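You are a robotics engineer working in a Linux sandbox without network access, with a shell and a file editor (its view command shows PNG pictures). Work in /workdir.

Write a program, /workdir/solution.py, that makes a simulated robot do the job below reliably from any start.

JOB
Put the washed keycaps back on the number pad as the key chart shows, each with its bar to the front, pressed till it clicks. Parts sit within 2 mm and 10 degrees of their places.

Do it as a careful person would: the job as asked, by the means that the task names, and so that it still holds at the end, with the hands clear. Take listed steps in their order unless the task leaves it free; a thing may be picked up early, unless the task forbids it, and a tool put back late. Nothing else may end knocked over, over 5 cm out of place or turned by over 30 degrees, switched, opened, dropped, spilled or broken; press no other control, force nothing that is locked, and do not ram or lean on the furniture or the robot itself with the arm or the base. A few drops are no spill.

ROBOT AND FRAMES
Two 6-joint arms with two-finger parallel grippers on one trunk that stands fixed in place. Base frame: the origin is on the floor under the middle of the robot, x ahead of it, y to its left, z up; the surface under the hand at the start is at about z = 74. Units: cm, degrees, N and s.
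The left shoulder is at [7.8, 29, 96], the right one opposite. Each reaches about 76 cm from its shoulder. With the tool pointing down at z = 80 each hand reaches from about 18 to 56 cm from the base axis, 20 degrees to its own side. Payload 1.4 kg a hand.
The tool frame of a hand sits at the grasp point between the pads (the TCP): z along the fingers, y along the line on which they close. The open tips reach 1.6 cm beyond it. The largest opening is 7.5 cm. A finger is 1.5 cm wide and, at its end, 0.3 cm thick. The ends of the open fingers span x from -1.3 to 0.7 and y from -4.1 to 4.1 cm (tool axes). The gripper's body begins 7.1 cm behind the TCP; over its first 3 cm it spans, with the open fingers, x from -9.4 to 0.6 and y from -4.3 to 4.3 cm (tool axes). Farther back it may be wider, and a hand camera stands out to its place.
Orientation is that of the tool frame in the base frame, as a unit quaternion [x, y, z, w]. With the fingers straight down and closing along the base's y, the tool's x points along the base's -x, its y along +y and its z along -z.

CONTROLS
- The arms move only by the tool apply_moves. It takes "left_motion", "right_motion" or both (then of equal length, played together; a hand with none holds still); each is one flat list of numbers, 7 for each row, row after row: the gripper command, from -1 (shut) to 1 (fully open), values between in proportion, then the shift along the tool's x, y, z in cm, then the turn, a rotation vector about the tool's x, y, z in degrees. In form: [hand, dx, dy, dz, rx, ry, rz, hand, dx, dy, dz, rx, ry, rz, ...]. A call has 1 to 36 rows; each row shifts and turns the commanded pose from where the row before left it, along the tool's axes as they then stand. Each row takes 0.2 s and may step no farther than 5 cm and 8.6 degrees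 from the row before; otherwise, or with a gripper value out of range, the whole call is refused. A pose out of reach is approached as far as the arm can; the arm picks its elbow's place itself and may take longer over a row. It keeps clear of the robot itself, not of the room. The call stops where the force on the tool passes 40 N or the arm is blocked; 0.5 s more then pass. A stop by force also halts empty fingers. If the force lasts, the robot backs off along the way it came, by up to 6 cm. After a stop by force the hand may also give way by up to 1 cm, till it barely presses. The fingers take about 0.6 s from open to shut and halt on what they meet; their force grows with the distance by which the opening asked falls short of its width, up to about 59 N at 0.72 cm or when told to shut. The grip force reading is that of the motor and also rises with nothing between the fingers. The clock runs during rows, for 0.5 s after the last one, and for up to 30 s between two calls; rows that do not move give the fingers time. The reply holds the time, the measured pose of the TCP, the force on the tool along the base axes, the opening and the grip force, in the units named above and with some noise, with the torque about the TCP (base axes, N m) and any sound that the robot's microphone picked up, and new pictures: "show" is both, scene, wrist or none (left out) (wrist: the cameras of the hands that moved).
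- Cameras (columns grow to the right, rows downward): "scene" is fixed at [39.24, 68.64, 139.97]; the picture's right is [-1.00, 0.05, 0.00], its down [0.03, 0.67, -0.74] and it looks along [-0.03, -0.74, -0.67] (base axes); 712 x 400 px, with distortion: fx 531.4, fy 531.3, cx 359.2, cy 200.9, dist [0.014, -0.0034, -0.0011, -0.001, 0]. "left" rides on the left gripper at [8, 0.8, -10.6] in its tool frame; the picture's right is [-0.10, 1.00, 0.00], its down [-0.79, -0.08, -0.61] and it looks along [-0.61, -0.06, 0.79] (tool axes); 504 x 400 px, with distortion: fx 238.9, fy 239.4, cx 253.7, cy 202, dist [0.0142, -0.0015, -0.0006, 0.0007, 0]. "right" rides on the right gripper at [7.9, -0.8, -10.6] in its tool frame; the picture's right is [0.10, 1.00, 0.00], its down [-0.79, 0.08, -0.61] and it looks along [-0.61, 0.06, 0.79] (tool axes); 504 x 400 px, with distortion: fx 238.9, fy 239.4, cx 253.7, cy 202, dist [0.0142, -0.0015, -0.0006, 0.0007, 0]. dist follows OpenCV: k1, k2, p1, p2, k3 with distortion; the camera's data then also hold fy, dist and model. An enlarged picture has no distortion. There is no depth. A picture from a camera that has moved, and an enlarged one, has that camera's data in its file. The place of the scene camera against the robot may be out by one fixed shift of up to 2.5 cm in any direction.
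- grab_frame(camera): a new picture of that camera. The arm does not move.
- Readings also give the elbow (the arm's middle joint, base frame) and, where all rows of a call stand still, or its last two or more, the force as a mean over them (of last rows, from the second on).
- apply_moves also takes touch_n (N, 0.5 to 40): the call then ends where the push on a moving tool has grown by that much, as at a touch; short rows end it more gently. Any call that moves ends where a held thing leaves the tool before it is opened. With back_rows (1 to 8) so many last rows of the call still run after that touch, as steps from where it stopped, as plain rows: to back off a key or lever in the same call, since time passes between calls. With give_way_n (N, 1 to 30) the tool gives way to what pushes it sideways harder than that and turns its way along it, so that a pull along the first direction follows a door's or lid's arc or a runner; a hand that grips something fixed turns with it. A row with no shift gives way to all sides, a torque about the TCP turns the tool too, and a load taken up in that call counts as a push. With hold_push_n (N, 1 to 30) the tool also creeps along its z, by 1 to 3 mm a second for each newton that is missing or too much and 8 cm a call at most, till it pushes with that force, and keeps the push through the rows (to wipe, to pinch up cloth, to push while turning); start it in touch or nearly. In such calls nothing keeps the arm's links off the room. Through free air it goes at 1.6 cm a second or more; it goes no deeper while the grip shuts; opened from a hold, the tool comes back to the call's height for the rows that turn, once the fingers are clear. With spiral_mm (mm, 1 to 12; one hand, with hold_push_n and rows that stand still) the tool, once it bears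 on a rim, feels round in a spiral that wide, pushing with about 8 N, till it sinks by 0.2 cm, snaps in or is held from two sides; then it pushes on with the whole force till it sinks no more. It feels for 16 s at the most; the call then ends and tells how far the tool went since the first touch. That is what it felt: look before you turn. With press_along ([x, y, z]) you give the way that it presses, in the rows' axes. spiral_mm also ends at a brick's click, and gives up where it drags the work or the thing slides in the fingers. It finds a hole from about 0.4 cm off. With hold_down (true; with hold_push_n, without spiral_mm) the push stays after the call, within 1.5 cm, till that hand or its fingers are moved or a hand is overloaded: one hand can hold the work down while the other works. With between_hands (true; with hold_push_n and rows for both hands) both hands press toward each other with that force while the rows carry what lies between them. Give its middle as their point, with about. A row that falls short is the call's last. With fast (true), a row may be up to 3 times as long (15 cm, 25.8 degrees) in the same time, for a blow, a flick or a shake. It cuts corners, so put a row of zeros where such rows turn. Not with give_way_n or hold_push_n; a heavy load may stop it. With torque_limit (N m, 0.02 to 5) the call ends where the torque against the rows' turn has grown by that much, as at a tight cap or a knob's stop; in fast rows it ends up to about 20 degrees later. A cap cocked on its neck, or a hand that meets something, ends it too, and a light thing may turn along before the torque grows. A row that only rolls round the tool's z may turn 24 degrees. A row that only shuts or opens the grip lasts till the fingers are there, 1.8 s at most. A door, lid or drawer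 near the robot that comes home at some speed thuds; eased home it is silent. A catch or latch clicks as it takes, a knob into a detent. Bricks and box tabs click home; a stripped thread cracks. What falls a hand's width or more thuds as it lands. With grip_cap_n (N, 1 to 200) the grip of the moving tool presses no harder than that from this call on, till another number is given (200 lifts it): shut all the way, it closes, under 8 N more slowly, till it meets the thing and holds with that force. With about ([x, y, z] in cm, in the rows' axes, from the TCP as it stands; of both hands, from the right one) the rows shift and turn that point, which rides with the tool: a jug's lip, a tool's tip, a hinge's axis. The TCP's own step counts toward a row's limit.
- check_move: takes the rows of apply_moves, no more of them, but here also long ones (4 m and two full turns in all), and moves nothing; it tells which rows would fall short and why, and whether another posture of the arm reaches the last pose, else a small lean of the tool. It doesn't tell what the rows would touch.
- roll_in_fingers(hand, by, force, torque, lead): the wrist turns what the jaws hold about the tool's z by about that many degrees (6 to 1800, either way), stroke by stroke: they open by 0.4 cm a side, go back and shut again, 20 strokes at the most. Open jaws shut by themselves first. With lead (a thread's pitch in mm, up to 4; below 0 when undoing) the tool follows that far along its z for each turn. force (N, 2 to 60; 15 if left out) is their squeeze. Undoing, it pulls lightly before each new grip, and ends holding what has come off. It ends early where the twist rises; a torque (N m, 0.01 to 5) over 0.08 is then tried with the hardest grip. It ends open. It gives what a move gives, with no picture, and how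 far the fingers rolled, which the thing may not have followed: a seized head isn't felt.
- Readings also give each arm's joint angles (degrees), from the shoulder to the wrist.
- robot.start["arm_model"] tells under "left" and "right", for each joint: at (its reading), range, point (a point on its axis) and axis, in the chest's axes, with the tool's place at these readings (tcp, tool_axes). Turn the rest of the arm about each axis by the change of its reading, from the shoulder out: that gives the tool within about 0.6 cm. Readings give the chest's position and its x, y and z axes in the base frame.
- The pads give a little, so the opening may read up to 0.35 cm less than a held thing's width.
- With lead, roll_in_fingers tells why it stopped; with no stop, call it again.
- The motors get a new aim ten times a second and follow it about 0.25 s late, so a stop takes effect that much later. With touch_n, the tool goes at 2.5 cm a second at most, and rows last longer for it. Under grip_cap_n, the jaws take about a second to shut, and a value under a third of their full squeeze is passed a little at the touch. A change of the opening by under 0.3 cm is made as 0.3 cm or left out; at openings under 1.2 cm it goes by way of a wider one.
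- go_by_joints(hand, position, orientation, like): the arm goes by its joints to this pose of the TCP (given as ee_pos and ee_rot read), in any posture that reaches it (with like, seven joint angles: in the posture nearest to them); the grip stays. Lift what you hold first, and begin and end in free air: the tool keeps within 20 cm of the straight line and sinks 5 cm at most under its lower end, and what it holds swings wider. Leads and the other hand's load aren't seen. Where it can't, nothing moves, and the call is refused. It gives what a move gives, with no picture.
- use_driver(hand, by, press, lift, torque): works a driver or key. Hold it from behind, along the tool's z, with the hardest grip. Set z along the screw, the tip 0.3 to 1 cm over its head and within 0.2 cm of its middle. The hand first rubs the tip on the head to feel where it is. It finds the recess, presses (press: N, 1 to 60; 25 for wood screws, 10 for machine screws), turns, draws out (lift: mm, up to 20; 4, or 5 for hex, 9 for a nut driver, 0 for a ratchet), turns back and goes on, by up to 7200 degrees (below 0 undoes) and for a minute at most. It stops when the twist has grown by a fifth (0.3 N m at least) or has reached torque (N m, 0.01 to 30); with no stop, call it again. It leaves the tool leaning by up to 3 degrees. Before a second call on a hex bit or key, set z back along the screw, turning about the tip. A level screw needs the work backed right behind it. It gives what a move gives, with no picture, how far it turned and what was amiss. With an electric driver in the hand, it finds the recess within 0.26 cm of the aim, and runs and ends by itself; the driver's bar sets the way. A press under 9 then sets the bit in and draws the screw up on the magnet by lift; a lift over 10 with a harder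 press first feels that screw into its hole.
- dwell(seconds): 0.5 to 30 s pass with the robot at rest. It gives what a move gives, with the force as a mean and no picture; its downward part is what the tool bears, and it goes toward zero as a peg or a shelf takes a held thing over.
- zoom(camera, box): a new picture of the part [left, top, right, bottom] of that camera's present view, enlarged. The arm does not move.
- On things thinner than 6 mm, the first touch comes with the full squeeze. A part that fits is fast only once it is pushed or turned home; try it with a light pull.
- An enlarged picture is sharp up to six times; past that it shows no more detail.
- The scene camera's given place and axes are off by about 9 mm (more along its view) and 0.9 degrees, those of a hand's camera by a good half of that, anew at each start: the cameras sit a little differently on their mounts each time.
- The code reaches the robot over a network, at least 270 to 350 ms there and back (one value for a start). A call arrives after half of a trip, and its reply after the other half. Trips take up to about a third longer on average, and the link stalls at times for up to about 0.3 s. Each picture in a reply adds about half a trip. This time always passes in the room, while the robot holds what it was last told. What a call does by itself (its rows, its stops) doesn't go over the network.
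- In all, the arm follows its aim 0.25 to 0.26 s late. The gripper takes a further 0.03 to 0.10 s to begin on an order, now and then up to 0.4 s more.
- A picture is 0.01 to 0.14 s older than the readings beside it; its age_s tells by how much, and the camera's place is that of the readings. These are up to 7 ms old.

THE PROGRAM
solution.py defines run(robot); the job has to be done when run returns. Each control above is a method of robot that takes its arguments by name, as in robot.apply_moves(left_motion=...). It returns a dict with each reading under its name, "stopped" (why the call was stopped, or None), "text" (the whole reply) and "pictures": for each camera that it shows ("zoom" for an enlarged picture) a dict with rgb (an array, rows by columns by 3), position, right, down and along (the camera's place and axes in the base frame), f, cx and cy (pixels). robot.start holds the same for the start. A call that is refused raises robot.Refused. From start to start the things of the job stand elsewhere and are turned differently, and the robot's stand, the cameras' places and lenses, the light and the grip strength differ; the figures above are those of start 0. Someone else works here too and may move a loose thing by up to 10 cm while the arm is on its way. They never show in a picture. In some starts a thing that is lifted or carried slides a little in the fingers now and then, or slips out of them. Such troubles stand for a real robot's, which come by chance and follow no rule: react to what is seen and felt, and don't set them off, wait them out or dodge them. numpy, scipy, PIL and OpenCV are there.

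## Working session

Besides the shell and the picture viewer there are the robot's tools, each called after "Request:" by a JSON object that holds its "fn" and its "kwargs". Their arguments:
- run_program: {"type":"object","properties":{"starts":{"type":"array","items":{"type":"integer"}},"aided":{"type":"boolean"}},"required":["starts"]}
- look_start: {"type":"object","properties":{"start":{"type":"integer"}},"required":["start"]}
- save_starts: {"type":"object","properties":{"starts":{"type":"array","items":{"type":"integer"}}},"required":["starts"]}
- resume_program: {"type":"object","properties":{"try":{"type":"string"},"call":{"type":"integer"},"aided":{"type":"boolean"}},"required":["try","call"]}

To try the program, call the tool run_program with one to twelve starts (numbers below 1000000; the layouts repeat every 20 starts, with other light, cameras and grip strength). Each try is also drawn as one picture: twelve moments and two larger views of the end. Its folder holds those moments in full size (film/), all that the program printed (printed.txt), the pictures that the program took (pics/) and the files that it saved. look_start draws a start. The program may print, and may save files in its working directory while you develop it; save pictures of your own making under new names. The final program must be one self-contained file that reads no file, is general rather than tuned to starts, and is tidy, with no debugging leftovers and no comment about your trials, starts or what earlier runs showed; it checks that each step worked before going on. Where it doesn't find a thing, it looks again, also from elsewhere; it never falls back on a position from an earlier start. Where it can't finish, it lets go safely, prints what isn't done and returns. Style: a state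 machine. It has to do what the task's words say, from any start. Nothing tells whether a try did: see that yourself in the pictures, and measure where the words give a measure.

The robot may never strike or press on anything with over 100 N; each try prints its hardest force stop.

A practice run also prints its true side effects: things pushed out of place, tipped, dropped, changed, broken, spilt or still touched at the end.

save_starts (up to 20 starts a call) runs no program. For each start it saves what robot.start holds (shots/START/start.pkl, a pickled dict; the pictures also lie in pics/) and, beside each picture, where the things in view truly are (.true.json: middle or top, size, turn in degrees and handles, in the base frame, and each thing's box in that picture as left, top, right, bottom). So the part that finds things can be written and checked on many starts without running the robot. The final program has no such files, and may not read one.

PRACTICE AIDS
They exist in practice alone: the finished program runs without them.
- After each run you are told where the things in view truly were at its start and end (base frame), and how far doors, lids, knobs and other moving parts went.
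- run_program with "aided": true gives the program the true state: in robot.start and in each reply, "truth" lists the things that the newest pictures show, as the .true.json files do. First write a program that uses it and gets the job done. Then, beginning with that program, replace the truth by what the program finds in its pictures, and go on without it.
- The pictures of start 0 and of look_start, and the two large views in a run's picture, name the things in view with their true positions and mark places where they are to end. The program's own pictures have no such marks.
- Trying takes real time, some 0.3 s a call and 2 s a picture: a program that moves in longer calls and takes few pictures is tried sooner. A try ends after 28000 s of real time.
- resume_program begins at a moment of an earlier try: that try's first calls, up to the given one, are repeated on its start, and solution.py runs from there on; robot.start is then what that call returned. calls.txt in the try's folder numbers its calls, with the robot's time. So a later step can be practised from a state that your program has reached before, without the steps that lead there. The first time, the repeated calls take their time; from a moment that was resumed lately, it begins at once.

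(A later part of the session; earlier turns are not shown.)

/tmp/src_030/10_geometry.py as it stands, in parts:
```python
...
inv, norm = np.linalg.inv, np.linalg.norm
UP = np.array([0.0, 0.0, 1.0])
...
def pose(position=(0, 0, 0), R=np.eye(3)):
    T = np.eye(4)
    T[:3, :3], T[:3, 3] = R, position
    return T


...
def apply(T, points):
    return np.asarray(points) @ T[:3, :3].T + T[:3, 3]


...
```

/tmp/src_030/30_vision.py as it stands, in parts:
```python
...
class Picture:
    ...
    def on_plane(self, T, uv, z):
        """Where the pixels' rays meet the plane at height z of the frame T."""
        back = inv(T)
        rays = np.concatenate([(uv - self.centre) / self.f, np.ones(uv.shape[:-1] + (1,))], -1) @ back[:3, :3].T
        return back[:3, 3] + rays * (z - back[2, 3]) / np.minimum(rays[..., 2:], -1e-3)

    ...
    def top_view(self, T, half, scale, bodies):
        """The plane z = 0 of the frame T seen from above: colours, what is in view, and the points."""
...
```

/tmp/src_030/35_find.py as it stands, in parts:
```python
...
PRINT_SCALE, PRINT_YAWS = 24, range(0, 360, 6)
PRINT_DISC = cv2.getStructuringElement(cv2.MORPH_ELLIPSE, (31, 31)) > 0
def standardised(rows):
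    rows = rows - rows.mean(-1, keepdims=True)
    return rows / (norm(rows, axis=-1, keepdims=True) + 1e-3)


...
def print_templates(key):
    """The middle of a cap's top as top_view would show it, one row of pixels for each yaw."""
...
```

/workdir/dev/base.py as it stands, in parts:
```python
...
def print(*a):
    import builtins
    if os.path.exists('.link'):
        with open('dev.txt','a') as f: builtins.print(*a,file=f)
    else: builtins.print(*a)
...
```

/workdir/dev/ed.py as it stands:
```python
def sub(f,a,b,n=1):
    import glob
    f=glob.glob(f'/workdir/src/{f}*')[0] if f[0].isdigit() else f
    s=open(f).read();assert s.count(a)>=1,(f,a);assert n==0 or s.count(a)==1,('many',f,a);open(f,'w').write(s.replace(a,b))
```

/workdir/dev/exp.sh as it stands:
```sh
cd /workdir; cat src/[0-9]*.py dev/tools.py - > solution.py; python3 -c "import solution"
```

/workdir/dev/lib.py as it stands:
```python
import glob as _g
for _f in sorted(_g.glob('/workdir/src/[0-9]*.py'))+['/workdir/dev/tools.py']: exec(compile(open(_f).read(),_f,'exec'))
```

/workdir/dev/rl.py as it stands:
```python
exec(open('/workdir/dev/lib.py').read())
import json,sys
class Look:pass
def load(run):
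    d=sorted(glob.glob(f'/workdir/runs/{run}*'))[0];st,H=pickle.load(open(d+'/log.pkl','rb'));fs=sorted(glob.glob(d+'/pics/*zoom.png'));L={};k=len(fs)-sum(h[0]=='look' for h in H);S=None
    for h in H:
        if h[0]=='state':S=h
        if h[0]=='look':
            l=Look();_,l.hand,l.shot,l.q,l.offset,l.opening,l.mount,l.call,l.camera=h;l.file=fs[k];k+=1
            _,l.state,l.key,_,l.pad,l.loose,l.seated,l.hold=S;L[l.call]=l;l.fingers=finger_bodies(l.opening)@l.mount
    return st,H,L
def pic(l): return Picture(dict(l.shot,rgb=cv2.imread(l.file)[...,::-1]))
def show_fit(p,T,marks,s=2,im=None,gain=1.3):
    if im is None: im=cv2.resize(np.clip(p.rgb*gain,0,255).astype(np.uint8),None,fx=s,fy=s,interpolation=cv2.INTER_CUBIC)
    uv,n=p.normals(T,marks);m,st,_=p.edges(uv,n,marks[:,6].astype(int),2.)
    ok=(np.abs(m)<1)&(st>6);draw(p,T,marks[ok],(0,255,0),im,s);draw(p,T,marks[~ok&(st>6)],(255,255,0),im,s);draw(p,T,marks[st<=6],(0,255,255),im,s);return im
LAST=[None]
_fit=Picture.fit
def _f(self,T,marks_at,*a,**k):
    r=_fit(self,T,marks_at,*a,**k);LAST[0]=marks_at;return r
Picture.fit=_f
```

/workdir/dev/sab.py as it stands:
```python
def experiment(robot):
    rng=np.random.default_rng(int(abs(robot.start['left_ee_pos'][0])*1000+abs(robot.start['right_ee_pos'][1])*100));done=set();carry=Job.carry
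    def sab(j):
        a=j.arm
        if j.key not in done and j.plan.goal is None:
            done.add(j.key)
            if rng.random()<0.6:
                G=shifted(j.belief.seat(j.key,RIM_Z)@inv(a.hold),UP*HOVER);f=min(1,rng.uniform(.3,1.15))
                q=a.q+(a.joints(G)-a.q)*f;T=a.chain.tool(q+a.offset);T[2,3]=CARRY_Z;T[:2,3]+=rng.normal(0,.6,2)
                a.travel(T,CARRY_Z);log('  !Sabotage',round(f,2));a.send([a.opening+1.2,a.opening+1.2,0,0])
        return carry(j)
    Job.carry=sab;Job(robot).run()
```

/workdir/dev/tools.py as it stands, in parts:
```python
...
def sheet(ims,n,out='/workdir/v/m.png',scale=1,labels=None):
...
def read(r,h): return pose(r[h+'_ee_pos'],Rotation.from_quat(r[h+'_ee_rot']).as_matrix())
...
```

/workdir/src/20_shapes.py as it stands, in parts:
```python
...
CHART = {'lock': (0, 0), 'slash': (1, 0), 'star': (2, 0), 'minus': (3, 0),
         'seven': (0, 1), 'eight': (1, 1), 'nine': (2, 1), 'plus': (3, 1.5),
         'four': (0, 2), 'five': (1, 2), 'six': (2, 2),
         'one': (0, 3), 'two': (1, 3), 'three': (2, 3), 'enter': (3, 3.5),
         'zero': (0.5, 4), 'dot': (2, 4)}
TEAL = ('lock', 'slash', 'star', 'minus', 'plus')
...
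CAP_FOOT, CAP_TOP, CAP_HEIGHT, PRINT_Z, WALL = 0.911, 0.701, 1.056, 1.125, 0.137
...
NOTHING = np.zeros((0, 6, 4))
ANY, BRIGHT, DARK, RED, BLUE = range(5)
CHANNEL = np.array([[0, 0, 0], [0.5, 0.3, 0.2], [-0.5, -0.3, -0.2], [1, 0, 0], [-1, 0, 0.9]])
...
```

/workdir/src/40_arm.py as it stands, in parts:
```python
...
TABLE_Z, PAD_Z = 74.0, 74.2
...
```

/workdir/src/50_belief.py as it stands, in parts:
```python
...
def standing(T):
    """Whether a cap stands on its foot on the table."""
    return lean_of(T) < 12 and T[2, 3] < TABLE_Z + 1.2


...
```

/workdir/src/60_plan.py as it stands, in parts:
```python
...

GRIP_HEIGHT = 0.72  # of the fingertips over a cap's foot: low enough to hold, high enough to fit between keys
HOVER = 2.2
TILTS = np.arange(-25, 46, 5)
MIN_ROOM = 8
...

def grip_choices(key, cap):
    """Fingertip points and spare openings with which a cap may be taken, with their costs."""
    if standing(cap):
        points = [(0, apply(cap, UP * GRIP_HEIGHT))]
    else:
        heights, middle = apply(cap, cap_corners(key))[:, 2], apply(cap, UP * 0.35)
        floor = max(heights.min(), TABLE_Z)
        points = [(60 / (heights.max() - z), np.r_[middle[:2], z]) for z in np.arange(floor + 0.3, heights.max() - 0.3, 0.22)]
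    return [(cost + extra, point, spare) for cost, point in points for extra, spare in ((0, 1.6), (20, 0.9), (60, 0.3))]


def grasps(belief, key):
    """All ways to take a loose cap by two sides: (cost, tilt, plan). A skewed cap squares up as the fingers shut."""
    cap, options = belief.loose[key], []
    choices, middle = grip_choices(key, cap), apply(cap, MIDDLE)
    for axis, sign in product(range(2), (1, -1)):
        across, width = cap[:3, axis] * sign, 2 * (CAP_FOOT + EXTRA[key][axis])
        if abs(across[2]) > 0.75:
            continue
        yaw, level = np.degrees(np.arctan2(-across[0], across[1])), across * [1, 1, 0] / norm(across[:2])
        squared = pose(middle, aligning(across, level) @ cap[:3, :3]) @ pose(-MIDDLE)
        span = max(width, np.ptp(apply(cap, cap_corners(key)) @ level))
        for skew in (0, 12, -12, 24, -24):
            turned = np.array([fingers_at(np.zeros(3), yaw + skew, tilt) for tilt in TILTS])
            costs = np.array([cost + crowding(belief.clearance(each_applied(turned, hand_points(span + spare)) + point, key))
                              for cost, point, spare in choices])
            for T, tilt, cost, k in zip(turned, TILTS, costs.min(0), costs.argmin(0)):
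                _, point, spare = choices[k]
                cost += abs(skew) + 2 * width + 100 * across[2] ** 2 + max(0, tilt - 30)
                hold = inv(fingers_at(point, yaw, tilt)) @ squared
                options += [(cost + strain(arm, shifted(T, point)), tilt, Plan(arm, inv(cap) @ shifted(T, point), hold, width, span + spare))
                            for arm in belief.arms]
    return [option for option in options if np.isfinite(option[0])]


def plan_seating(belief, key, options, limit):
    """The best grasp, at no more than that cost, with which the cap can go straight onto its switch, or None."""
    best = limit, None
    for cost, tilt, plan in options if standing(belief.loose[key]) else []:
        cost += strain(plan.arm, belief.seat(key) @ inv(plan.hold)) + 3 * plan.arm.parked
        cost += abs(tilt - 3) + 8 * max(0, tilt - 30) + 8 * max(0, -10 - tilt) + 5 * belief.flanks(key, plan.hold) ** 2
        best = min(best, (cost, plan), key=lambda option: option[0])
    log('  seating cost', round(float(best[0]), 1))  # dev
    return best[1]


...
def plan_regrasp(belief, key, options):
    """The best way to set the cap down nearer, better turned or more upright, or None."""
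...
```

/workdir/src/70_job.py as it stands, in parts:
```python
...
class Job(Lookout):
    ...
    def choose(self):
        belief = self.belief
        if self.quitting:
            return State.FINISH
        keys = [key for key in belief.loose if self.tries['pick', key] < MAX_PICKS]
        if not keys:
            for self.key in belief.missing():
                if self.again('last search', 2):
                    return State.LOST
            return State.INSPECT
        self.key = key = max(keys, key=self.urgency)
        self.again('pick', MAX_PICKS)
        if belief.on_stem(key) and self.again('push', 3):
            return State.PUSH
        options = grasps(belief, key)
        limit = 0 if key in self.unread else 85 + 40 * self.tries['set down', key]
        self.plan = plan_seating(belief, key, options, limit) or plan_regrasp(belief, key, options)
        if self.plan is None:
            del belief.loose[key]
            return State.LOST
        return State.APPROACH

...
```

View /workdir/v/m.png

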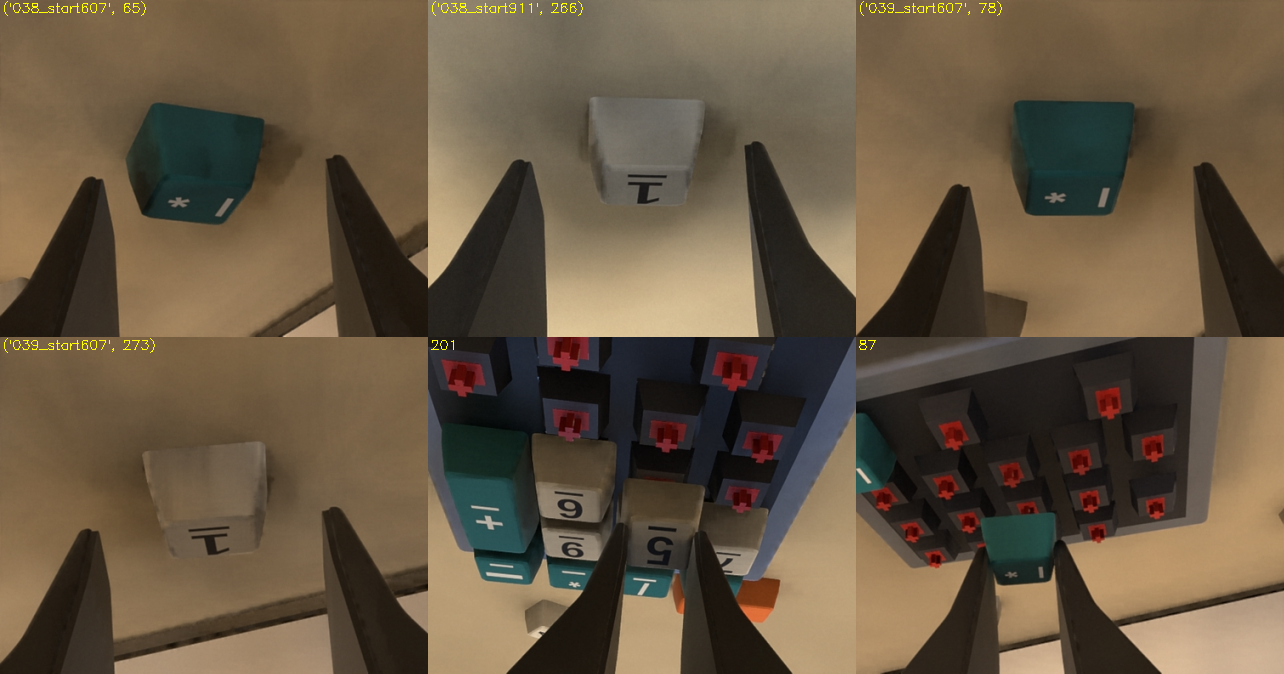

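```bash
cd /workdir; python3 - <<'E'
exec(open('dev/ed.py').read())
sub('60',"""GRIP_HEIGHT = 0.72  # of the fingertips over a cap's foot: low enough to hold, high enough to fit between keys
""","""GRIP_HEIGHT = 0.72  # of the fingertips over a cap's foot: low enough to hold, high enough to fit between keys
DEEP_GRIP = 0.52  # for a cap that is only set down elsewhere
""")
sub('60',"def grip_choices(key, cap):","def grip_choices(key, cap, height):")
sub('60',"apply(cap, UP * GRIP_HEIGHT))]","apply(cap, UP * height))]")
sub('60',"def grasps(belief, key):","def grasps(belief, key, height):")
sub('60',"grip_choices(key, cap), apply","grip_choices(key, cap, height), apply")
sub('60',"def plan_seating(belief, key, options, limit):","def plan_seating(belief, key, limit):")
sub('60',"in options if standing(belief.loose[key]) else []:","in grasps(belief, key, GRIP_HEIGHT) if standing(belief.loose[key]) else []:")
sub('70',"""        options = grasps(belief, key)
""","")
sub('70',"plan_seating(belief, key, options, limit) or plan_regrasp(belief, key, options)","plan_seating(belief, key, limit) or plan_regrasp(belief, key, grasps(belief, key, DEEP_GRIP))")
E
bash dev/exp.sh < dev/sab.py
```

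```text
(no output)
```

Request:
{"fn": "run_program", "kwargs": {"starts": [46,52,54,55], "aided": true}}

```text
start 46: the program ran to its end; ended at 1552 s after 624 calls; force stops 0; side effects: none; picture: runs/040_start46/film.png
truly, at the start (base frame, cm): number pad middle [53.5, 15.0, 74.7], turned -90.0 degrees; lock keycap middle [52.9, 5.7, 74.5], turned 59.0 degrees; slash keycap middle [47.2, -12.2, 74.5], turned -45.0 degrees; star keycap middle [62.5, 21.1, 74.5], turned -139.0 degrees; minus keycap middle [36.6, 30.5, 74.5], turned -99.0 degrees; seven keycap middle [45.4, 1.2, 74.5], turned -174.0 degrees; eight keycap middle [54.4, 37.8, 74.5], turned -27.0 degrees; nine keycap middle [36.9, 5.1, 74.5], turned -92.0 degrees; plus keycap middle [37.0, 19.7, 74.5], turned -86.0 degrees; four keycap middle [64.3, 26.4, 74.5], turned -102.0 degrees; five keycap middle [48.8, -5.5, 74.5], turned -117.0 degrees; six keycap middle [49.6, -0.2, 74.5], turned -85.0 degrees; one keycap middle [61.4, 7.4, 74.5], turned 19.0 degrees; two keycap middle [61.4, 0.8, 74.5], turned -125.0 degrees; three keycap middle [70.3, 34.7, 74.5], turned -69.0 degrees; enter keycap middle [49.9, 26.2, 74.5], turned -108.0 degrees
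truly, at the end (base frame, cm): number pad middle [53.9, 14.8, 74.7], turned -91.0 degrees; lock keycap middle [57.8, 17.6, 76.3], turned -92.0 degrees; slash keycap middle [57.8, 15.7, 76.3], turned -92.0 degrees; star keycap middle [57.7, 13.8, 76.3], turned -92.0 degrees; minus keycap middle [57.7, 11.9, 76.3], turned -91.0 degrees; seven keycap middle [55.9, 17.6, 76.3], turned -91.0 degrees; eight keycap middle [55.9, 15.7, 76.3], turned -92.0 degrees; nine keycap middle [55.8, 13.8, 76.3], turned -92.0 degrees; plus keycap middle [54.8, 12.0, 76.3], turned -91.0 degrees; four keycap middle [54.0, 17.7, 76.3], turned -91.0 degrees; five keycap middle [54.0, 15.8, 76.3], turned -91.0 degrees; six keycap middle [53.9, 13.9, 76.3], turned -91.0 degrees; one keycap middle [52.1, 17.7, 76.3], turned -92.0 degrees; two keycap middle [52.1, 15.8, 76.3], turned -91.0 degrees; three keycap middle [52.0, 13.9, 76.3], turned -91.0 degrees; enter keycap middle [51.0, 12.0, 76.3], turned -92.0 degrees
The cap "minus" slipped out of the fingers.
The cap "star" slipped out of the fingers.
The cap "lock" slipped out of the fingers.
The cap "eight" slipped out of the fingers.
The cap "seven" slipped out of the fingers.
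The cap "plus" slipped out of the fingers.
The cap "two" slipped out of the fingers.
The cap "one" slipped out of the fingers.
The cap "dot" slipped out of the fingers.
The cap "zero" slipped out of the fingers.
All caps have clicked home and were seen in their places.

start 52: the program ran to its end; ended at 1957 s after 764 calls; force stops 0; side effects: none; picture: runs/040_start52/film.png
truly, at the start (base frame, cm): number pad middle [48.5, 10.0, 74.7], turned -90.0 degrees; lock keycap middle [37.0, 7.2, 74.5], turned -83.0 degrees; slash keycap middle [40.3, -9.8, 74.5], turned -96.0 degrees; star keycap middle [50.0, 26.2, 74.5], turned 140.0 degrees; minus keycap middle [43.5, 37.8, 74.5], turned 136.0 degrees; seven keycap middle [40.0, 3.3, 74.5], turned -79.0 degrees; eight keycap middle [51.1, 19.0, 74.5], turned -46.0 degrees; nine keycap middle [34.9, -0.6, 74.5], turned -72.0 degrees; plus keycap middle [42.7, 20.1, 74.5], turned -110.0 degrees; four keycap middle [57.7, 25.7, 74.5], turned -104.0 degrees; five keycap middle [50.8, -3.1, 74.5], turned -100.0 degrees; six keycap middle [52.8, -9.4, 74.5], turned -45.0 degrees; one keycap middle [42.8, -1.1, 74.5], turned -77.0 degrees; two keycap middle [48.2, -8.3, 74.5], turned -66.0 degrees; three keycap middle [53.5, 30.4, 74.5], turned -50.0 degrees; enter keycap middle [34.9, 20.6, 74.5], turned -38.0 degrees
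truly, at the end (base frame, cm): number pad middle [48.6, 10.3, 74.7], turned -92.0 degrees; lock keycap middle [52.5, 13.1, 76.3], turned -91.0 degrees; slash keycap middle [52.5, 11.2, 76.3], turned -92.0 degrees; star keycap middle [52.4, 9.3, 76.3], turned -96.0 degrees; minus keycap middle [52.4, 7.3, 76.3], turned -92.0 degrees; seven keycap middle [50.6, 13.1, 76.3], turned -92.0 degrees; eight keycap middle [37.1, 8.1, 74.5], turned -132.0 degrees; nine keycap middle [50.5, 9.3, 76.3], turned -92.0 degrees; plus keycap middle [49.5, 7.4, 76.3], turned -92.0 degrees; four keycap middle [48.7, 13.2, 76.3], turned -91.0 degrees; five keycap middle [48.7, 11.3, 76.3], turned -92.0 degrees; six keycap middle [48.6, 9.4, 76.3], turned -91.0 degrees; one keycap middle [46.8, 13.2, 76.3], turned -91.0 degrees; two keycap middle [46.8, 11.3, 76.3], turned -91.0 degrees; three keycap middle [46.7, 9.4, 76.3], turned -92.0 degrees; enter keycap middle [45.7, 7.6, 76.3], turned -89.0 degrees
The cap "minus" slipped out of the fingers.
The cap "star" slipped out of the fingers.
The cap "star" slipped out of the fingers.
The cap "slash" slipped out of the fingers.
The cap "lock" slipped out of the fingers.
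The cap "nine" slipped out of the fingers.
The cap "eight" slipped out of the fingers.
The cap "plus" slipped out of the fingers.
The cap "five" slipped out of the fingers.
The cap "four" slipped out of the fingers.
The cap "three" slipped out of the fingers.
The cap "two" slipped out of the fingers.
The cap "enter" slipped out of the fingers.
The cap "dot" slipped out of the fingers.
The cap "seven" slipped out of the fingers.
Not done, not on the pad: eight.

start 54: the program ran to its end; ended at 1667 s after 724 calls; force stops 0; side effects: none; picture: runs/040_start54/film.png
truly, at the start (base frame, cm): number pad middle [48.5, 0.0, 74.7], turned -90.0 degrees; lock keycap middle [48.3, -14.1, 74.5], turned -95.0 degrees; slash keycap middle [34.8, -19.8, 74.5], turned 141.0 degrees; star keycap middle [61.2, 4.6, 74.5], turned -97.0 degrees; minus keycap middle [30.5, 17.1, 74.5], turned -84.0 degrees; seven keycap middle [34.3, -1.4, 74.5], turned -114.0 degrees; eight keycap middle [60.2, 16.8, 74.5], turned -72.0 degrees; nine keycap middle [38.2, -9.5, 74.5], turned -105.0 degrees; plus keycap middle [33.0, 6.2, 74.5], turned -100.0 degrees; four keycap middle [47.2, 9.2, 74.5], turned -125.0 degrees; five keycap middle [42.5, -9.5, 74.5], turned -86.0 degrees; six keycap middle [43.3, -14.6, 74.5], turned -88.0 degrees; one keycap middle [57.6, -10.7, 74.5], turned 168.0 degrees; two keycap middle [48.4, -22.3, 74.5], turned -116.0 degrees; three keycap middle [51.2, 27.3, 74.5], turned -94.0 degrees; enter keycap middle [44.9, 13.6, 74.5], turned -75.0 degrees
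truly, at the end (base frame, cm): number pad middle [48.4, -0.2, 74.7], turned -91.0 degrees; lock keycap middle [52.3, 2.6, 76.3], turned -91.0 degrees; slash keycap middle [52.3, 0.7, 76.3], turned -89.0 degrees; star keycap middle [52.2, -1.2, 76.3], turned -91.0 degrees; minus keycap middle [52.2, -3.1, 76.3], turned -88.0 degrees; seven keycap middle [50.4, 2.6, 76.3], turned -90.0 degrees; eight keycap middle [50.4, 0.7, 76.3], turned -91.0 degrees; nine keycap middle [50.3, -1.2, 76.3], turned -91.0 degrees; plus keycap middle [49.4, -3.1, 76.3], turned -88.0 degrees; four keycap middle [48.5, 2.6, 76.3], turned -90.0 degrees; five keycap middle [48.5, 0.7, 76.3], turned -91.0 degrees; six keycap middle [48.4, -1.2, 76.3], turned -90.0 degrees; one keycap middle [46.6, 2.7, 76.3], turned -92.0 degrees; two keycap middle [46.6, 0.8, 76.3], turned -90.0 degrees; three keycap middle [46.5, -1.1, 76.3], turned -90.0 degrees; enter keycap middle [45.5, -3.0, 76.3], turned -91.0 degrees
The cap "minus" slipped out of the fingers.
The cap "star" slipped out of the fingers.
The cap "slash" slipped out of the fingers.
The cap "lock" slipped out of the fingers.
The cap "nine" slipped out of the fingers.
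The cap "eight" slipped out of the fingers.
The cap "seven" slipped out of the fingers.
The cap "plus" slipped out of the fingers.
The cap "plus" slipped out of the fingers.
The cap "five" slipped out of the fingers.
The cap "three" slipped out of the fingers.
The cap "one" slipped out of the fingers.
The cap "enter" slipped out of the fingers.
The cap "dot" slipped out of the fingers.
The cap "zero" slipped out of the fingers.
All caps have clicked home and were seen in their places.

start 55: the program ran to its end; ended at 1312 s after 553 calls; force stops 0; side effects: none; picture: runs/040_start55/film.png
truly, at the start (base frame, cm): number pad middle [48.5, 5.0, 74.7], turned -90.0 degrees; lock keycap middle [50.3, -6.3, 74.5], turned -90.0 degrees; slash keycap middle [42.3, -16.4, 74.5], turned -85.0 degrees; star keycap middle [36.7, 14.0, 74.5], turned 107.0 degrees; minus keycap middle [51.0, 31.9, 74.5], turned 180.0 degrees; seven keycap middle [39.2, 1.3, 74.5], turned -103.0 degrees; eight keycap middle [47.4, 23.7, 74.5], turned -82.0 degrees; nine keycap middle [29.9, -4.0, 74.5], turned -119.0 degrees; plus keycap middle [32.3, 5.4, 74.5], turned -84.0 degrees; four keycap middle [50.4, 13.5, 74.5], turned -117.0 degrees; five keycap middle [64.4, -4.9, 74.5], turned -112.0 degrees; six keycap middle [35.9, -8.8, 74.5], turned -50.0 degrees; one keycap middle [54.5, -6.2, 74.5], turned -85.0 degrees; two keycap middle [54.5, -19.4, 74.5], turned -74.0 degrees; three keycap middle [47.3, 17.5, 74.5], turned -118.0 degrees; enter keycap middle [41.4, 17.4, 74.5], turned -130.0 degrees
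truly, at the end (base frame, cm): number pad middle [48.6, 4.8, 74.7], turned -94.0 degrees; lock keycap middle [52.6, 7.5, 76.3], turned -94.0 degrees; slash keycap middle [52.5, 5.5, 76.3], turned -93.0 degrees; star keycap middle [52.3, 3.6, 76.3], turned -94.0 degrees; minus keycap middle [52.2, 1.7, 76.3], turned -93.0 degrees; seven keycap middle [50.7, 7.6, 76.3], turned -93.0 degrees; eight keycap middle [50.6, 5.7, 76.3], turned -94.0 degrees; nine keycap middle [50.4, 3.8, 76.3], turned -94.0 degrees; plus keycap middle [49.4, 1.9, 76.3], turned -94.0 degrees; four keycap middle [48.8, 7.7, 76.3], turned -94.0 degrees; five keycap middle [48.7, 5.8, 76.3], turned -94.0 degrees; six keycap middle [48.5, 3.9, 76.3], turned -94.0 degrees; one keycap middle [46.9, 7.8, 76.3], turned -93.0 degrees; two keycap middle [46.8, 5.9, 76.3], turned -94.0 degrees; three keycap middle [46.6, 4.0, 76.3], turned -94.0 degrees; enter keycap middle [45.6, 2.2, 76.3], turned -94.0 degrees
The cap "minus" slipped out of the fingers.
The cap "star" slipped out of the fingers.
The cap "lock" slipped out of the fingers.
The cap "seven" slipped out of the fingers.
The cap "six" slipped out of the fingers.
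The cap "five" slipped out of the fingers.
The cap "four" slipped out of the fingers.
The cap "one" slipped out of the fingers.
The cap "zero" slipped out of the fingers.
All caps have clicked home and were seen in their places.
```

```bash
cd /workdir; python3 dev/summ.py -q 040_start52 | grep -E "eight|seven|star|END" | cut -c1-300
```

```text
== 040_start52
128 star l0 f55 !Replan 4 [-0.11 -1.81 -0.02]
130 star l0 g !Sabotage 0.31 !Dropped [49.42 18.69 78.27] <LOST@137> S S
140 star l0 g h-0.24 LEFT !Dropped [52.77  6.95 76.14] <LOST@149> S f60 pad0.84 f58 S
157 star PUSH k k P22
259 eight l5 <LOST@261> S f20 f52 f26 f16 f18 S
269 eight l5 f57 !Replan 1 [-0.18 -0.05 -0.15]
271 eight l0R f58 g
278 eight l5 g LEFT !Missed 0.0
285 eight l10 g !Sabotage 0.86 !Dropped [47.34  7.13 78.06] <LOST@292> S f17 f21 f20 f36 f36 f37 S
300 eight l40R101[45.1,2.1,74.9] <LOST@302> S f21 f54 f19 f51 f17 f50 f62 S
310 eight l45R103[45.1,2.1,74.9] f23 <LOST@312> S f20 f22 f54 f21 f29 f50 f64 S
320 eight l35R103[45.1,2.0,74.9] <LOST@322> S f21 f23 f21 f52 f19 f16 f49 f62 S
664 eight l40R103[45.5,2.4,74.9] <LOST@668> S f20 f52 f62 S
675 eight l45R103[45.6,2.6,74.9] <LOST@677> S f21 f21 f53 f18 f17 f62 S
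685 eight l45R103[45.6,2.6,74.9] <LOST@687> S f21 f21 f52 f27 f17 f61 S
697 eight l-20R103[45.6,2.6,74.9] f60 g g g g(0.19,1.34)
707 eight l10 f68 !Replan 2 [ 0.79  0.75 -0.2 ]
709 eight l0R f25 !Replan 0 [-1.8  -0.99  0.03]
711 eight r0R f29 !Replan 102 [1.92 0.87 0.48] <LOST@715> S f20 S
724 seven l5 g LEFT !Dropped [45.85  6.4  79.15] <LOST@733> S f21 f24 f29 f24 f35 f26 S
742 seven l-25R100[52.9,2.0,75.0] f48 g g
750 seven l5 g h-0.01 I(0.04,-0.08,1.68) P26 !Report {'not on the pad': ['eight'], 'on the pad, but no click was heard': [], 'clicked, but not seen in place afterwards': []} END 764 1985
```

```bash
cd /workdir; cat > /tmp/e.py <<'E'
exec(open('/workdir/dev/rl.py').read())
ims=[];lab=[]
st,H,L=load('040_start52')
for c in(261,270,299,302,312,322,668,677,699,708,710,712):
    c=min(k for k in L if k>=c);l=L[c];ims.append(np.clip(pic(l).rgb*1.4,0,255));lab.append((c,l.state))
sheet(ims,4,labels=lab,scale=.68)
E
python3 /tmp/e.py; awk '/^259 APPROACH/,/^262 /' runs/040_start52/dev.txt | cut -c1-130|head -8;  awk '/^269 APPROACH/,/^272 /' runs/040_start52/dev.txt | cut -c1-130|head -12; awk '/^300 APPROACH/,/^302 SEARCH/' runs/040_start52/dev.txt | cut -c1-130;  awk '/^707 APPROACH/,/^715 SEARCH/' runs/040_start52/dev.txt | cut -c1-130
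```

```text
259 APPROACH eight 498
  plan left tilt 5  0 [51.22 19.18 74.  ]
  read nine 0.62 five 0.62
  fallen -3 (array([51.18, 17.74, 75.52]), 115)
261 LOST eight 502
261 SEARCH eight 502
  read eight 0.69 nine 0.68
  fallen 12 (array([61.83, 15.88, 75.12]), 58)
269 APPROACH eight 539
  plan left tilt 5  0 [46.44 24.98 74.  ]
  read eight 0.65 minus 0.65
  fallen 57 (array([46.26, 24.93, 74.37]), 1)
  read eight 0.65 minus 0.63
    capmiss [0.18 0.05] False
    cap eight [46.27 24.93 73.85] -58 miss [ 0.15  0.48 -0.33]
  !Replan 1 [-0.18 -0.05 -0.15]
271 CHOOSE eight 544
  seating cost 0.0
  regrasp cost 4.3
271 APPROACH eight 544
300 APPROACH eight 621
  plan left tilt 40 regrasp 101 [45.14  2.11 74.92]
  read dot 0.66 eight 0.64
  fallen 9 (array([46.  ,  2.83, 75.61]), 179)
302 LOST eight 628
302 SEARCH eight 628
707 APPROACH eight 1855
  plan left tilt 10  0 [36.08  7.08 74.  ]
  read dot 0.64 eight 0.62
  fallen 68 (array([36.87,  7.83, 74.33]), 1)
  read dot 0.64 eight 0.62
    capmiss [-0.48 -7.39] False
    cap eight [36.86  7.83 73.8 ] -133 miss [0.2  0.66 0.05]
  !Replan 2 [ 0.79  0.75 -0.2 ]
709 CHOOSE eight 1861
  seating cost 0.0
  regrasp cost 4.7
709 APPROACH eight 1861
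  plan left tilt 0 regrasp 0 [36.86  7.83 74.  ]
  read eight 0.75 one 0.7
  fallen 25 (array([35.01,  6.86, 74.52]), 1)
  read dot 0.62 lock 0.43
    capmiss [1.86 0.96] False
    cap eight [35.06  6.84 74.03] 47 miss [ 0.   -0.83 -0.71]
  !Replan 0 [-1.8  -0.99  0.03]
711 CHOOSE eight 1867
  seating cost 0.0
  regrasp cost 4.7
711 APPROACH eight 1867
  plan right tilt 0 regrasp 0 [35.06  6.84 74.  ]
  read seven 0.62 dot 0.61
  fallen 29 (array([36.97,  7.7 , 75.01]), 102)
  !Replan 102 [1.92 0.87 0.48]
715 CHOOSE eight 1876
715 LOST seven 1876
715 SEARCH seven 1876
```

View /workdir/v/m.png

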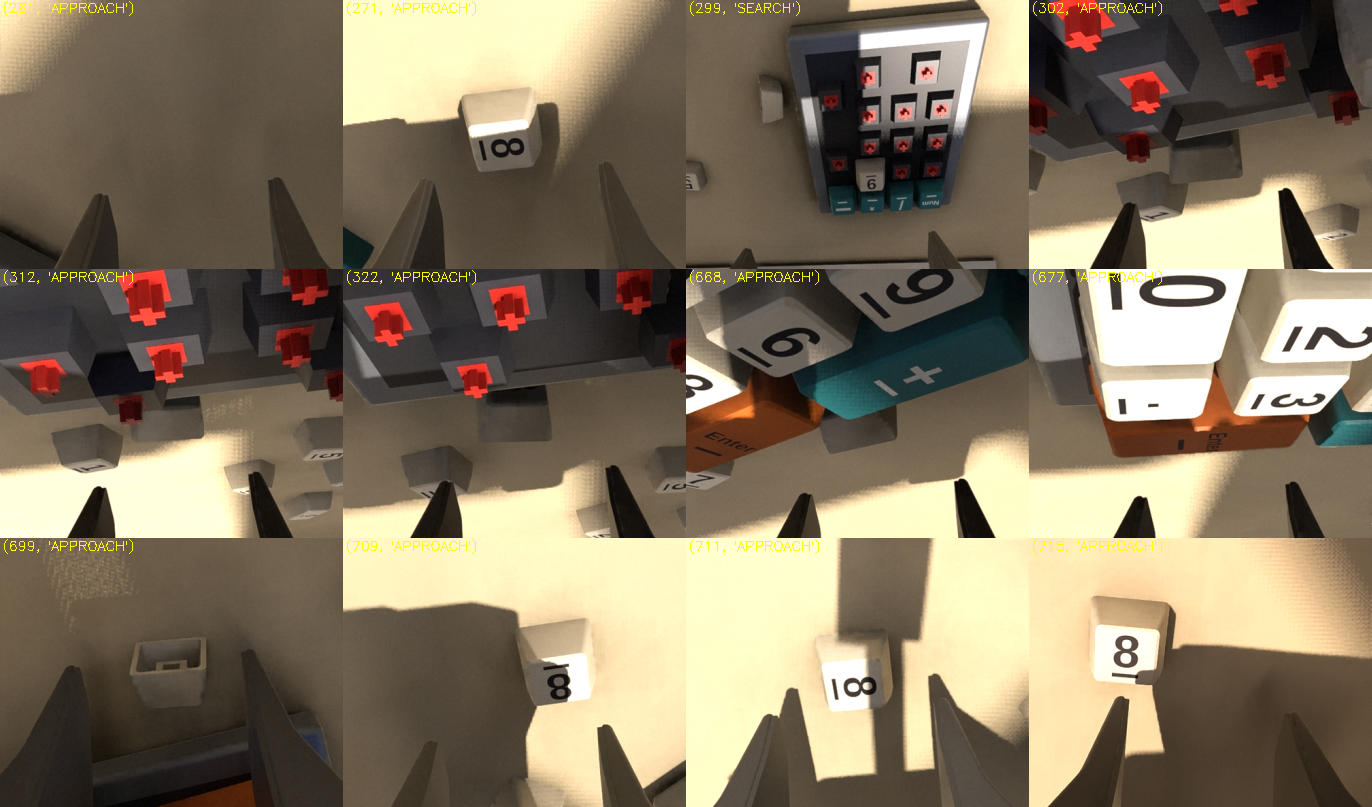

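```bash
cd /workdir; cat > dev/t_read2.py <<'E'
exec(open('/workdir/dev/rl.py').read())
import re
def rp(picture, camera, point, k, reach=1.5):
    plane = pose([*point[:2], TABLE_Z + PRINT_Z]);m=8
    colours, _, points = picture.top_view(inv(camera) @ plane, 0.625 + reach, PRINT_SCALE, NOTHING)
    grey = cv2.GaussianBlur(colours @ np.float32(CHANNEL[BRIGHT]), (0, 0), 0.5)+8
    K=cv2.getStructuringElement(cv2.MORPH_ELLIPSE,(k,k)) if k else None
    ims=[grey,grey] if not k else [grey/cv2.morphologyEx(grey,cv2.MORPH_CLOSE,K),-cv2.morphologyEx(grey,cv2.MORPH_OPEN,K)/grey]
    P=[standardised(np.lib.stride_tricks.sliding_window_view(g, PRINT_DISC.shape)[..., PRINT_DISC]).reshape(-1,PRINT_DISC.sum()) for g in ims]
    return {key:float((P[key in TEAL] @ np.float32(print_templates(key).T)).max()) for key in CHART}
R=[];KS=(0,7,9,13,17)
for run in sys.argv[1:]:
    st,H,L=load(run);S=[h for h in H if h[0]=='state']
    for c,l in L.items():
        if l.shot['f']<600 or l.state not in('APPROACH','SEARCH','FIND_PAD'):continue
        p=pic(l);pt=p.on_plane(inv(l.camera),(p.size/2)[None].astype(float),TABLE_Z+.6)[0]
        after=[h for h in S if h[3]>=c][0][5];near=[k for k,T in after.items() if norm((T[:3,3]-pt)[:2])<1.4 and standing(T)]
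        R.append((run,c,l.state,near[0] if near else None,[rp(p,l.camera,pt,k) for k in KS]))
pickle.dump(R,open(f'/tmp/read_{sys.argv[1]}.pkl','wb'))
E
(OMP_NUM_THREADS=1 python3 dev/t_read2.py 040_start52 038_start517 & OMP_NUM_THREADS=1 python3 dev/t_read2.py 036_start16 038_start607 038_start911 036_start202 040_start55; wait)
cat > /tmp/f.py <<'E'
import pickle,glob,numpy as np
R=sum((pickle.load(open(f,'rb')) for f in glob.glob('/tmp/read_*.pkl')),[]);KS=(0,7,9,13,17)
T=[r for r in R if r[3]];F=[r for r in R if not r[3]];print(len(T),len(F))
for i,k in enumerate(KS):
    own=np.array([r[4][i][r[3]] for r in T]);oth=np.array([max(v for q,v in r[4][i].items() if q!=r[3]) for r in T]);f=np.array([max(r[4][i].values()) for r in F])
    print(k,'own',np.percentile(own,[0,2,5,25,50]).round(2),'margin',np.percentile(own-oth,[0,2,5,25]).round(2),'none',np.percentile(f,[50,75,90,95,100]).round(2))
for r in T:
    if r[4][0][r[3]]<.86:print(r[:4],[round(d[r[3]],2) for d in r[4]])
for r in F:
    if max(max(d.values()) for d in r[4])>.8:print(r[:4],[(max(d,key=d.get),round(max(d.values()),2)) for d in r[4]])
E
python3 /tmp/f.py
```

```text
306 291
0 own [0.58 0.73 0.89 0.94 0.95] margin [-0.31  0.03  0.05  0.08] none [0.67 0.71 0.84 0.94 0.98]
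7 own [0.65 0.87 0.89 0.93 0.94] margin [-0.31  0.04  0.06  0.08] none [0.73 0.77 0.83 0.94 0.96]
9 own [0.66 0.9  0.91 0.94 0.95] margin [-0.3   0.05  0.06  0.09] none [0.73 0.78 0.85 0.95 0.98]
13 own [0.68 0.91 0.92 0.94 0.95] margin [-0.29  0.05  0.06  0.09] none [0.72 0.77 0.84 0.95 0.97]
17 own [0.72 0.91 0.92 0.94 0.95] margin [-0.25  0.05  0.06  0.09] none [0.72 0.77 0.84 0.95 0.97]
('040_start52', 28, 'FIND_PAD', 'two') [0.82, 0.96, 0.96, 0.96, 0.96]
('040_start52', 166, 'APPROACH', 'slash') [0.8, 0.93, 0.93, 0.93, 0.92]
('040_start52', 190, 'APPROACH', 'lock') [0.7, 0.88, 0.92, 0.94, 0.92]
('040_start52', 271, 'APPROACH', 'eight') [0.64, 0.94, 0.94, 0.95, 0.95]
('040_start52', 273, 'APPROACH', 'eight') [0.58, 0.9, 0.91, 0.92, 0.92]
('040_start52', 510, 'APPROACH', 'three') [0.78, 0.9, 0.9, 0.91, 0.91]
('040_start52', 709, 'APPROACH', 'eight') [0.63, 0.88, 0.88, 0.9, 0.91]
('040_start52', 724, 'SEARCH', 'seven') [0.86, 0.94, 0.95, 0.95, 0.95]
('038_start607', 148, 'APPROACH', 'four') [0.66, 0.65, 0.66, 0.68, 0.72]
('038_start911', 307, 'APPROACH', 'dot') [0.73, 0.94, 0.94, 0.94, 0.94]
('038_start911', 309, 'APPROACH', 'dot') [0.73, 0.94, 0.94, 0.94, 0.94]
('040_start55', 505, 'APPROACH', 'dot') [0.76, 0.92, 0.92, 0.92, 0.92]
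('040_start55', 507, 'APPROACH', 'dot') [0.73, 0.95, 0.95, 0.95, 0.95]
('040_start52', 16, 'FIND_PAD', None) [('zero', 0.95), ('zero', 0.95), ('zero', 0.95), ('zero', 0.95), ('zero', 0.96)]
('040_start52', 30, 'FIND_PAD', None) [('dot', 0.78), ('dot', 0.82), ('dot', 0.82), ('dot', 0.82), ('dot', 0.82)]
('040_start52', 38, 'SEARCH', None) [('zero', 0.94), ('zero', 0.94), ('zero', 0.94), ('zero', 0.94), ('zero', 0.94)]
('040_start52', 44, 'SEARCH', None) [('dot', 0.71), ('dot', 0.8), ('dot', 0.8), ('one', 0.72), ('one', 0.73)]
('040_start52', 105, 'SEARCH', None) [('minus', 0.85), ('minus', 0.78), ('minus', 0.84), ('minus', 0.84), ('minus', 0.84)]
('040_start52', 157, 'SEARCH', None) [('star', 0.84), ('star', 0.82), ('star', 0.84), ('star', 0.84), ('star', 0.84)]
('040_start52', 254, 'SEARCH', None) [('nine', 0.83), ('dot', 0.83), ('nine', 0.83), ('nine', 0.83), ('nine', 0.83)]
('040_start52', 269, 'SEARCH', None) [('eight', 0.82), ('eight', 0.8), ('eight', 0.81), ('eight', 0.81), ('eight', 0.82)]
('040_start52', 312, 'APPROACH', None) [('eight', 0.7), ('minus', 0.77), ('minus', 0.82), ('dot', 0.74), ('minus', 0.74)]
('040_start52', 490, 'APPROACH', None) [('slash', 0.76), ('slash', 0.81), ('slash', 0.82), ('slash', 0.8), ('slash', 0.8)]
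('040_start52', 547, 'SEARCH', None) [('minus', 0.67), ('slash', 0.83), ('slash', 0.82), ('slash', 0.82), ('slash', 0.82)]
('040_start52', 605, 'SEARCH', None) [('dot', 0.84), ('dot', 0.84), ('dot', 0.83), ('dot', 0.84), ('dot', 0.83)]
('040_start52', 625, 'SEARCH', None) [('dot', 0.93), ('dot', 0.93), ('dot', 0.93), ('dot', 0.93), ('dot', 0.93)]
('040_start52', 627, 'APPROACH', None) [('dot', 0.76), ('dot', 0.82), ('dot', 0.82), ('dot', 0.82), ('dot', 0.82)]
('040_start52', 711, 'APPROACH', None) [('eight', 0.75), ('eight', 0.94), ('eight', 0.94), ('eight', 0.95), ('eight', 0.95)]
('038_start517', 21, 'FIND_PAD', None) [('dot', 0.82), ('dot', 0.82), ('dot', 0.82), ('dot', 0.82), ('dot', 0.82)]
('038_start517', 22, 'FIND_PAD', None) [('zero', 0.92), ('zero', 0.93), ('zero', 0.93), ('zero', 0.93), ('zero', 0.93)]
('038_start517', 27, 'FIND_PAD', None) [('minus', 0.59), ('dot', 0.81), ('dot', 0.79), ('dot', 0.77), ('dot', 0.75)]
('038_start517', 32, 'FIND_PAD', None) [('zero', 0.95), ('zero', 0.95), ('zero', 0.95), ('zero', 0.95), ('zero', 0.95)]
('038_start517', 40, 'SEARCH', None) [('plus', 0.85), ('plus', 0.82), ('plus', 0.85), ('plus', 0.86), ('plus', 0.86)]
('038_start517', 46, 'SEARCH', None) [('eight', 0.94), ('eight', 0.94), ('eight', 0.95), ('eight', 0.95), ('eight', 0.95)]
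('038_start517', 322, 'APPROACH', None) [('dot', 0.68), ('slash', 0.83), ('slash', 0.81), ('slash', 0.8), ('slash', 0.8)]
('038_start517', 365, 'SEARCH', None) [('zero', 0.91), ('zero', 0.9), ('zero', 0.9), ('zero', 0.9), ('zero', 0.9)]
('036_start16', 20, 'FIND_PAD', None) [('dot', 0.76), ('dot', 0.8), ('dot', 0.81), ('dot', 0.81), ('dot', 0.81)]
('036_start16', 31, 'FIND_PAD', None) [('dot', 0.75), ('dot', 0.81), ('dot', 0.81), ('dot', 0.81), ('dot', 0.81)]
('036_start16', 55, 'SEARCH', None) [('plus', 0.69), ('plus', 0.94), ('plus', 0.93), ('plus', 0.89), ('plus', 0.84)]
('036_start16', 73, 'SEARCH', None) [('dot', 0.76), ('dot', 0.8), ('dot', 0.8), ('dot', 0.8), ('dot', 0.8)]
('036_start16', 170, 'APPROACH', None) [('seven', 0.94), ('seven', 0.94), ('seven', 0.94), ('seven', 0.95), ('seven', 0.94)]
('036_start16', 185, 'APPROACH', None) [('six', 0.96), ('six', 0.96), ('six', 0.96), ('six', 0.96), ('six', 0.96)]
('036_start16', 200, 'APPROACH', None) [('five', 0.96), ('five', 0.95), ('five', 0.96), ('five', 0.96), ('five', 0.96)]
('036_start16', 251, 'APPROACH', None) [('one', 0.8), ('one', 0.83), ('one', 0.83), ('one', 0.83), ('one', 0.83)]
('036_start16', 291, 'APPROACH', None) [('dot', 0.88), ('dot', 0.93), ('dot', 0.93), ('dot', 0.93), ('dot', 0.93)]
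('036_start16', 347, 'SEARCH', None) [('eight', 0.82), ('eight', 0.81), ('eight', 0.82), ('eight', 0.82), ('eight', 0.82)]
('038_start607', 20, 'FIND_PAD', None) [('zero', 0.95), ('zero', 0.95), ('zero', 0.96), ('zero', 0.96), ('zero', 0.96)]
('038_start607', 61, 'APPROACH', None) [('star', 0.98), ('star', 0.96), ('star', 0.98), ('star', 0.97), ('star', 0.97)]
('038_start607', 186, 'SEARCH', None) [('six', 0.96), ('six', 0.96), ('six', 0.96), ('six', 0.96), ('six', 0.96)]
('038_start607', 227, 'SEARCH', None) [('one', 0.72), ('star', 0.8), ('minus', 0.85), ('enter', 0.72), ('one', 0.74)]
('038_start607', 266, 'APPROACH', None) [('two', 0.95), ('two', 0.94), ('two', 0.95), ('two', 0.95), ('two', 0.95)]
('038_start607', 284, 'SEARCH', None) [('one', 0.95), ('one', 0.94), ('one', 0.95), ('one', 0.95), ('one', 0.95)]
('038_start607', 309, 'APPROACH', None) [('enter', 0.87), ('enter', 0.83), ('enter', 0.86), ('enter', 0.87), ('enter', 0.87)]
('038_start607', 324, 'APPROACH', None) [('dot', 0.87), ('dot', 0.94), ('dot', 0.94), ('dot', 0.94), ('dot', 0.94)]
('038_start911', 21, 'FIND_PAD', None) [('zero', 0.95), ('zero', 0.95), ('zero', 0.95), ('zero', 0.95), ('zero', 0.95)]
('036_start202', 43, 'SEARCH', None) [('eight', 0.71), ('minus', 0.8), ('minus', 0.78), ('minus', 0.77), ('minus', 0.77)]
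('036_start202', 82, 'APPROACH', None) [('star', 0.81), ('star', 0.77), ('star', 0.82), ('star', 0.82), ('star', 0.82)]
('036_start202', 106, 'APPROACH', None) [('lock', 0.95), ('lock', 0.93), ('lock', 0.95), ('lock', 0.96), ('lock', 0.96)]
('036_start202', 136, 'APPROACH', None) [('eight', 0.85), ('eight', 0.82), ('eight', 0.83), ('eight', 0.83), ('eight', 0.84)]
('036_start202', 195, 'APPROACH', None) [('five', 0.95), ('five', 0.94), ('five', 0.95), ('five', 0.95), ('five', 0.95)]
('036_start202', 242, 'APPROACH', None) [('two', 0.95), ('two', 0.94), ('two', 0.95), ('two', 0.95), ('two', 0.95)]
('036_start202', 296, 'APPROACH', None) [('zero', 0.94), ('zero', 0.93), ('zero', 0.94), ('zero', 0.94), ('zero', 0.94)]
('040_start55', 31, 'SEARCH', None) [('eight', 0.93), ('eight', 0.93), ('eight', 0.93), ('eight', 0.93), ('eight', 0.93)]
('040_start55', 59, 'SEARCH', None) [('five', 0.94), ('five', 0.93), ('five', 0.93), ('five', 0.94), ('five', 0.94)]
('040_start55', 221, 'SEARCH', None) [('slash', 0.72), ('slash', 0.83), ('slash', 0.82), ('slash', 0.79), ('slash', 0.79)]
('040_start55', 223, 'APPROACH', None) [('minus', 0.68), ('slash', 0.81), ('slash', 0.8), ('slash', 0.77), ('slash', 0.74)]
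('040_start55', 241, 'APPROACH', None) [('seven', 0.95), ('seven', 0.95), ('seven', 0.96), ('seven', 0.96), ('seven', 0.96)]
('040_start55', 329, 'SEARCH', None) [('slash', 0.79), ('dot', 0.83), ('dot', 0.83), ('dot', 0.83), ('dot', 0.81)]
('040_start55', 331, 'APPROACH', None) [('minus', 0.7), ('slash', 0.83), ('slash', 0.82), ('dot', 0.79), ('dot', 0.76)]
('040_start55', 400, 'SEARCH', None) [('one', 0.69), ('dot', 0.81), ('dot', 0.81), ('dot', 0.81), ('dot', 0.8)]
```

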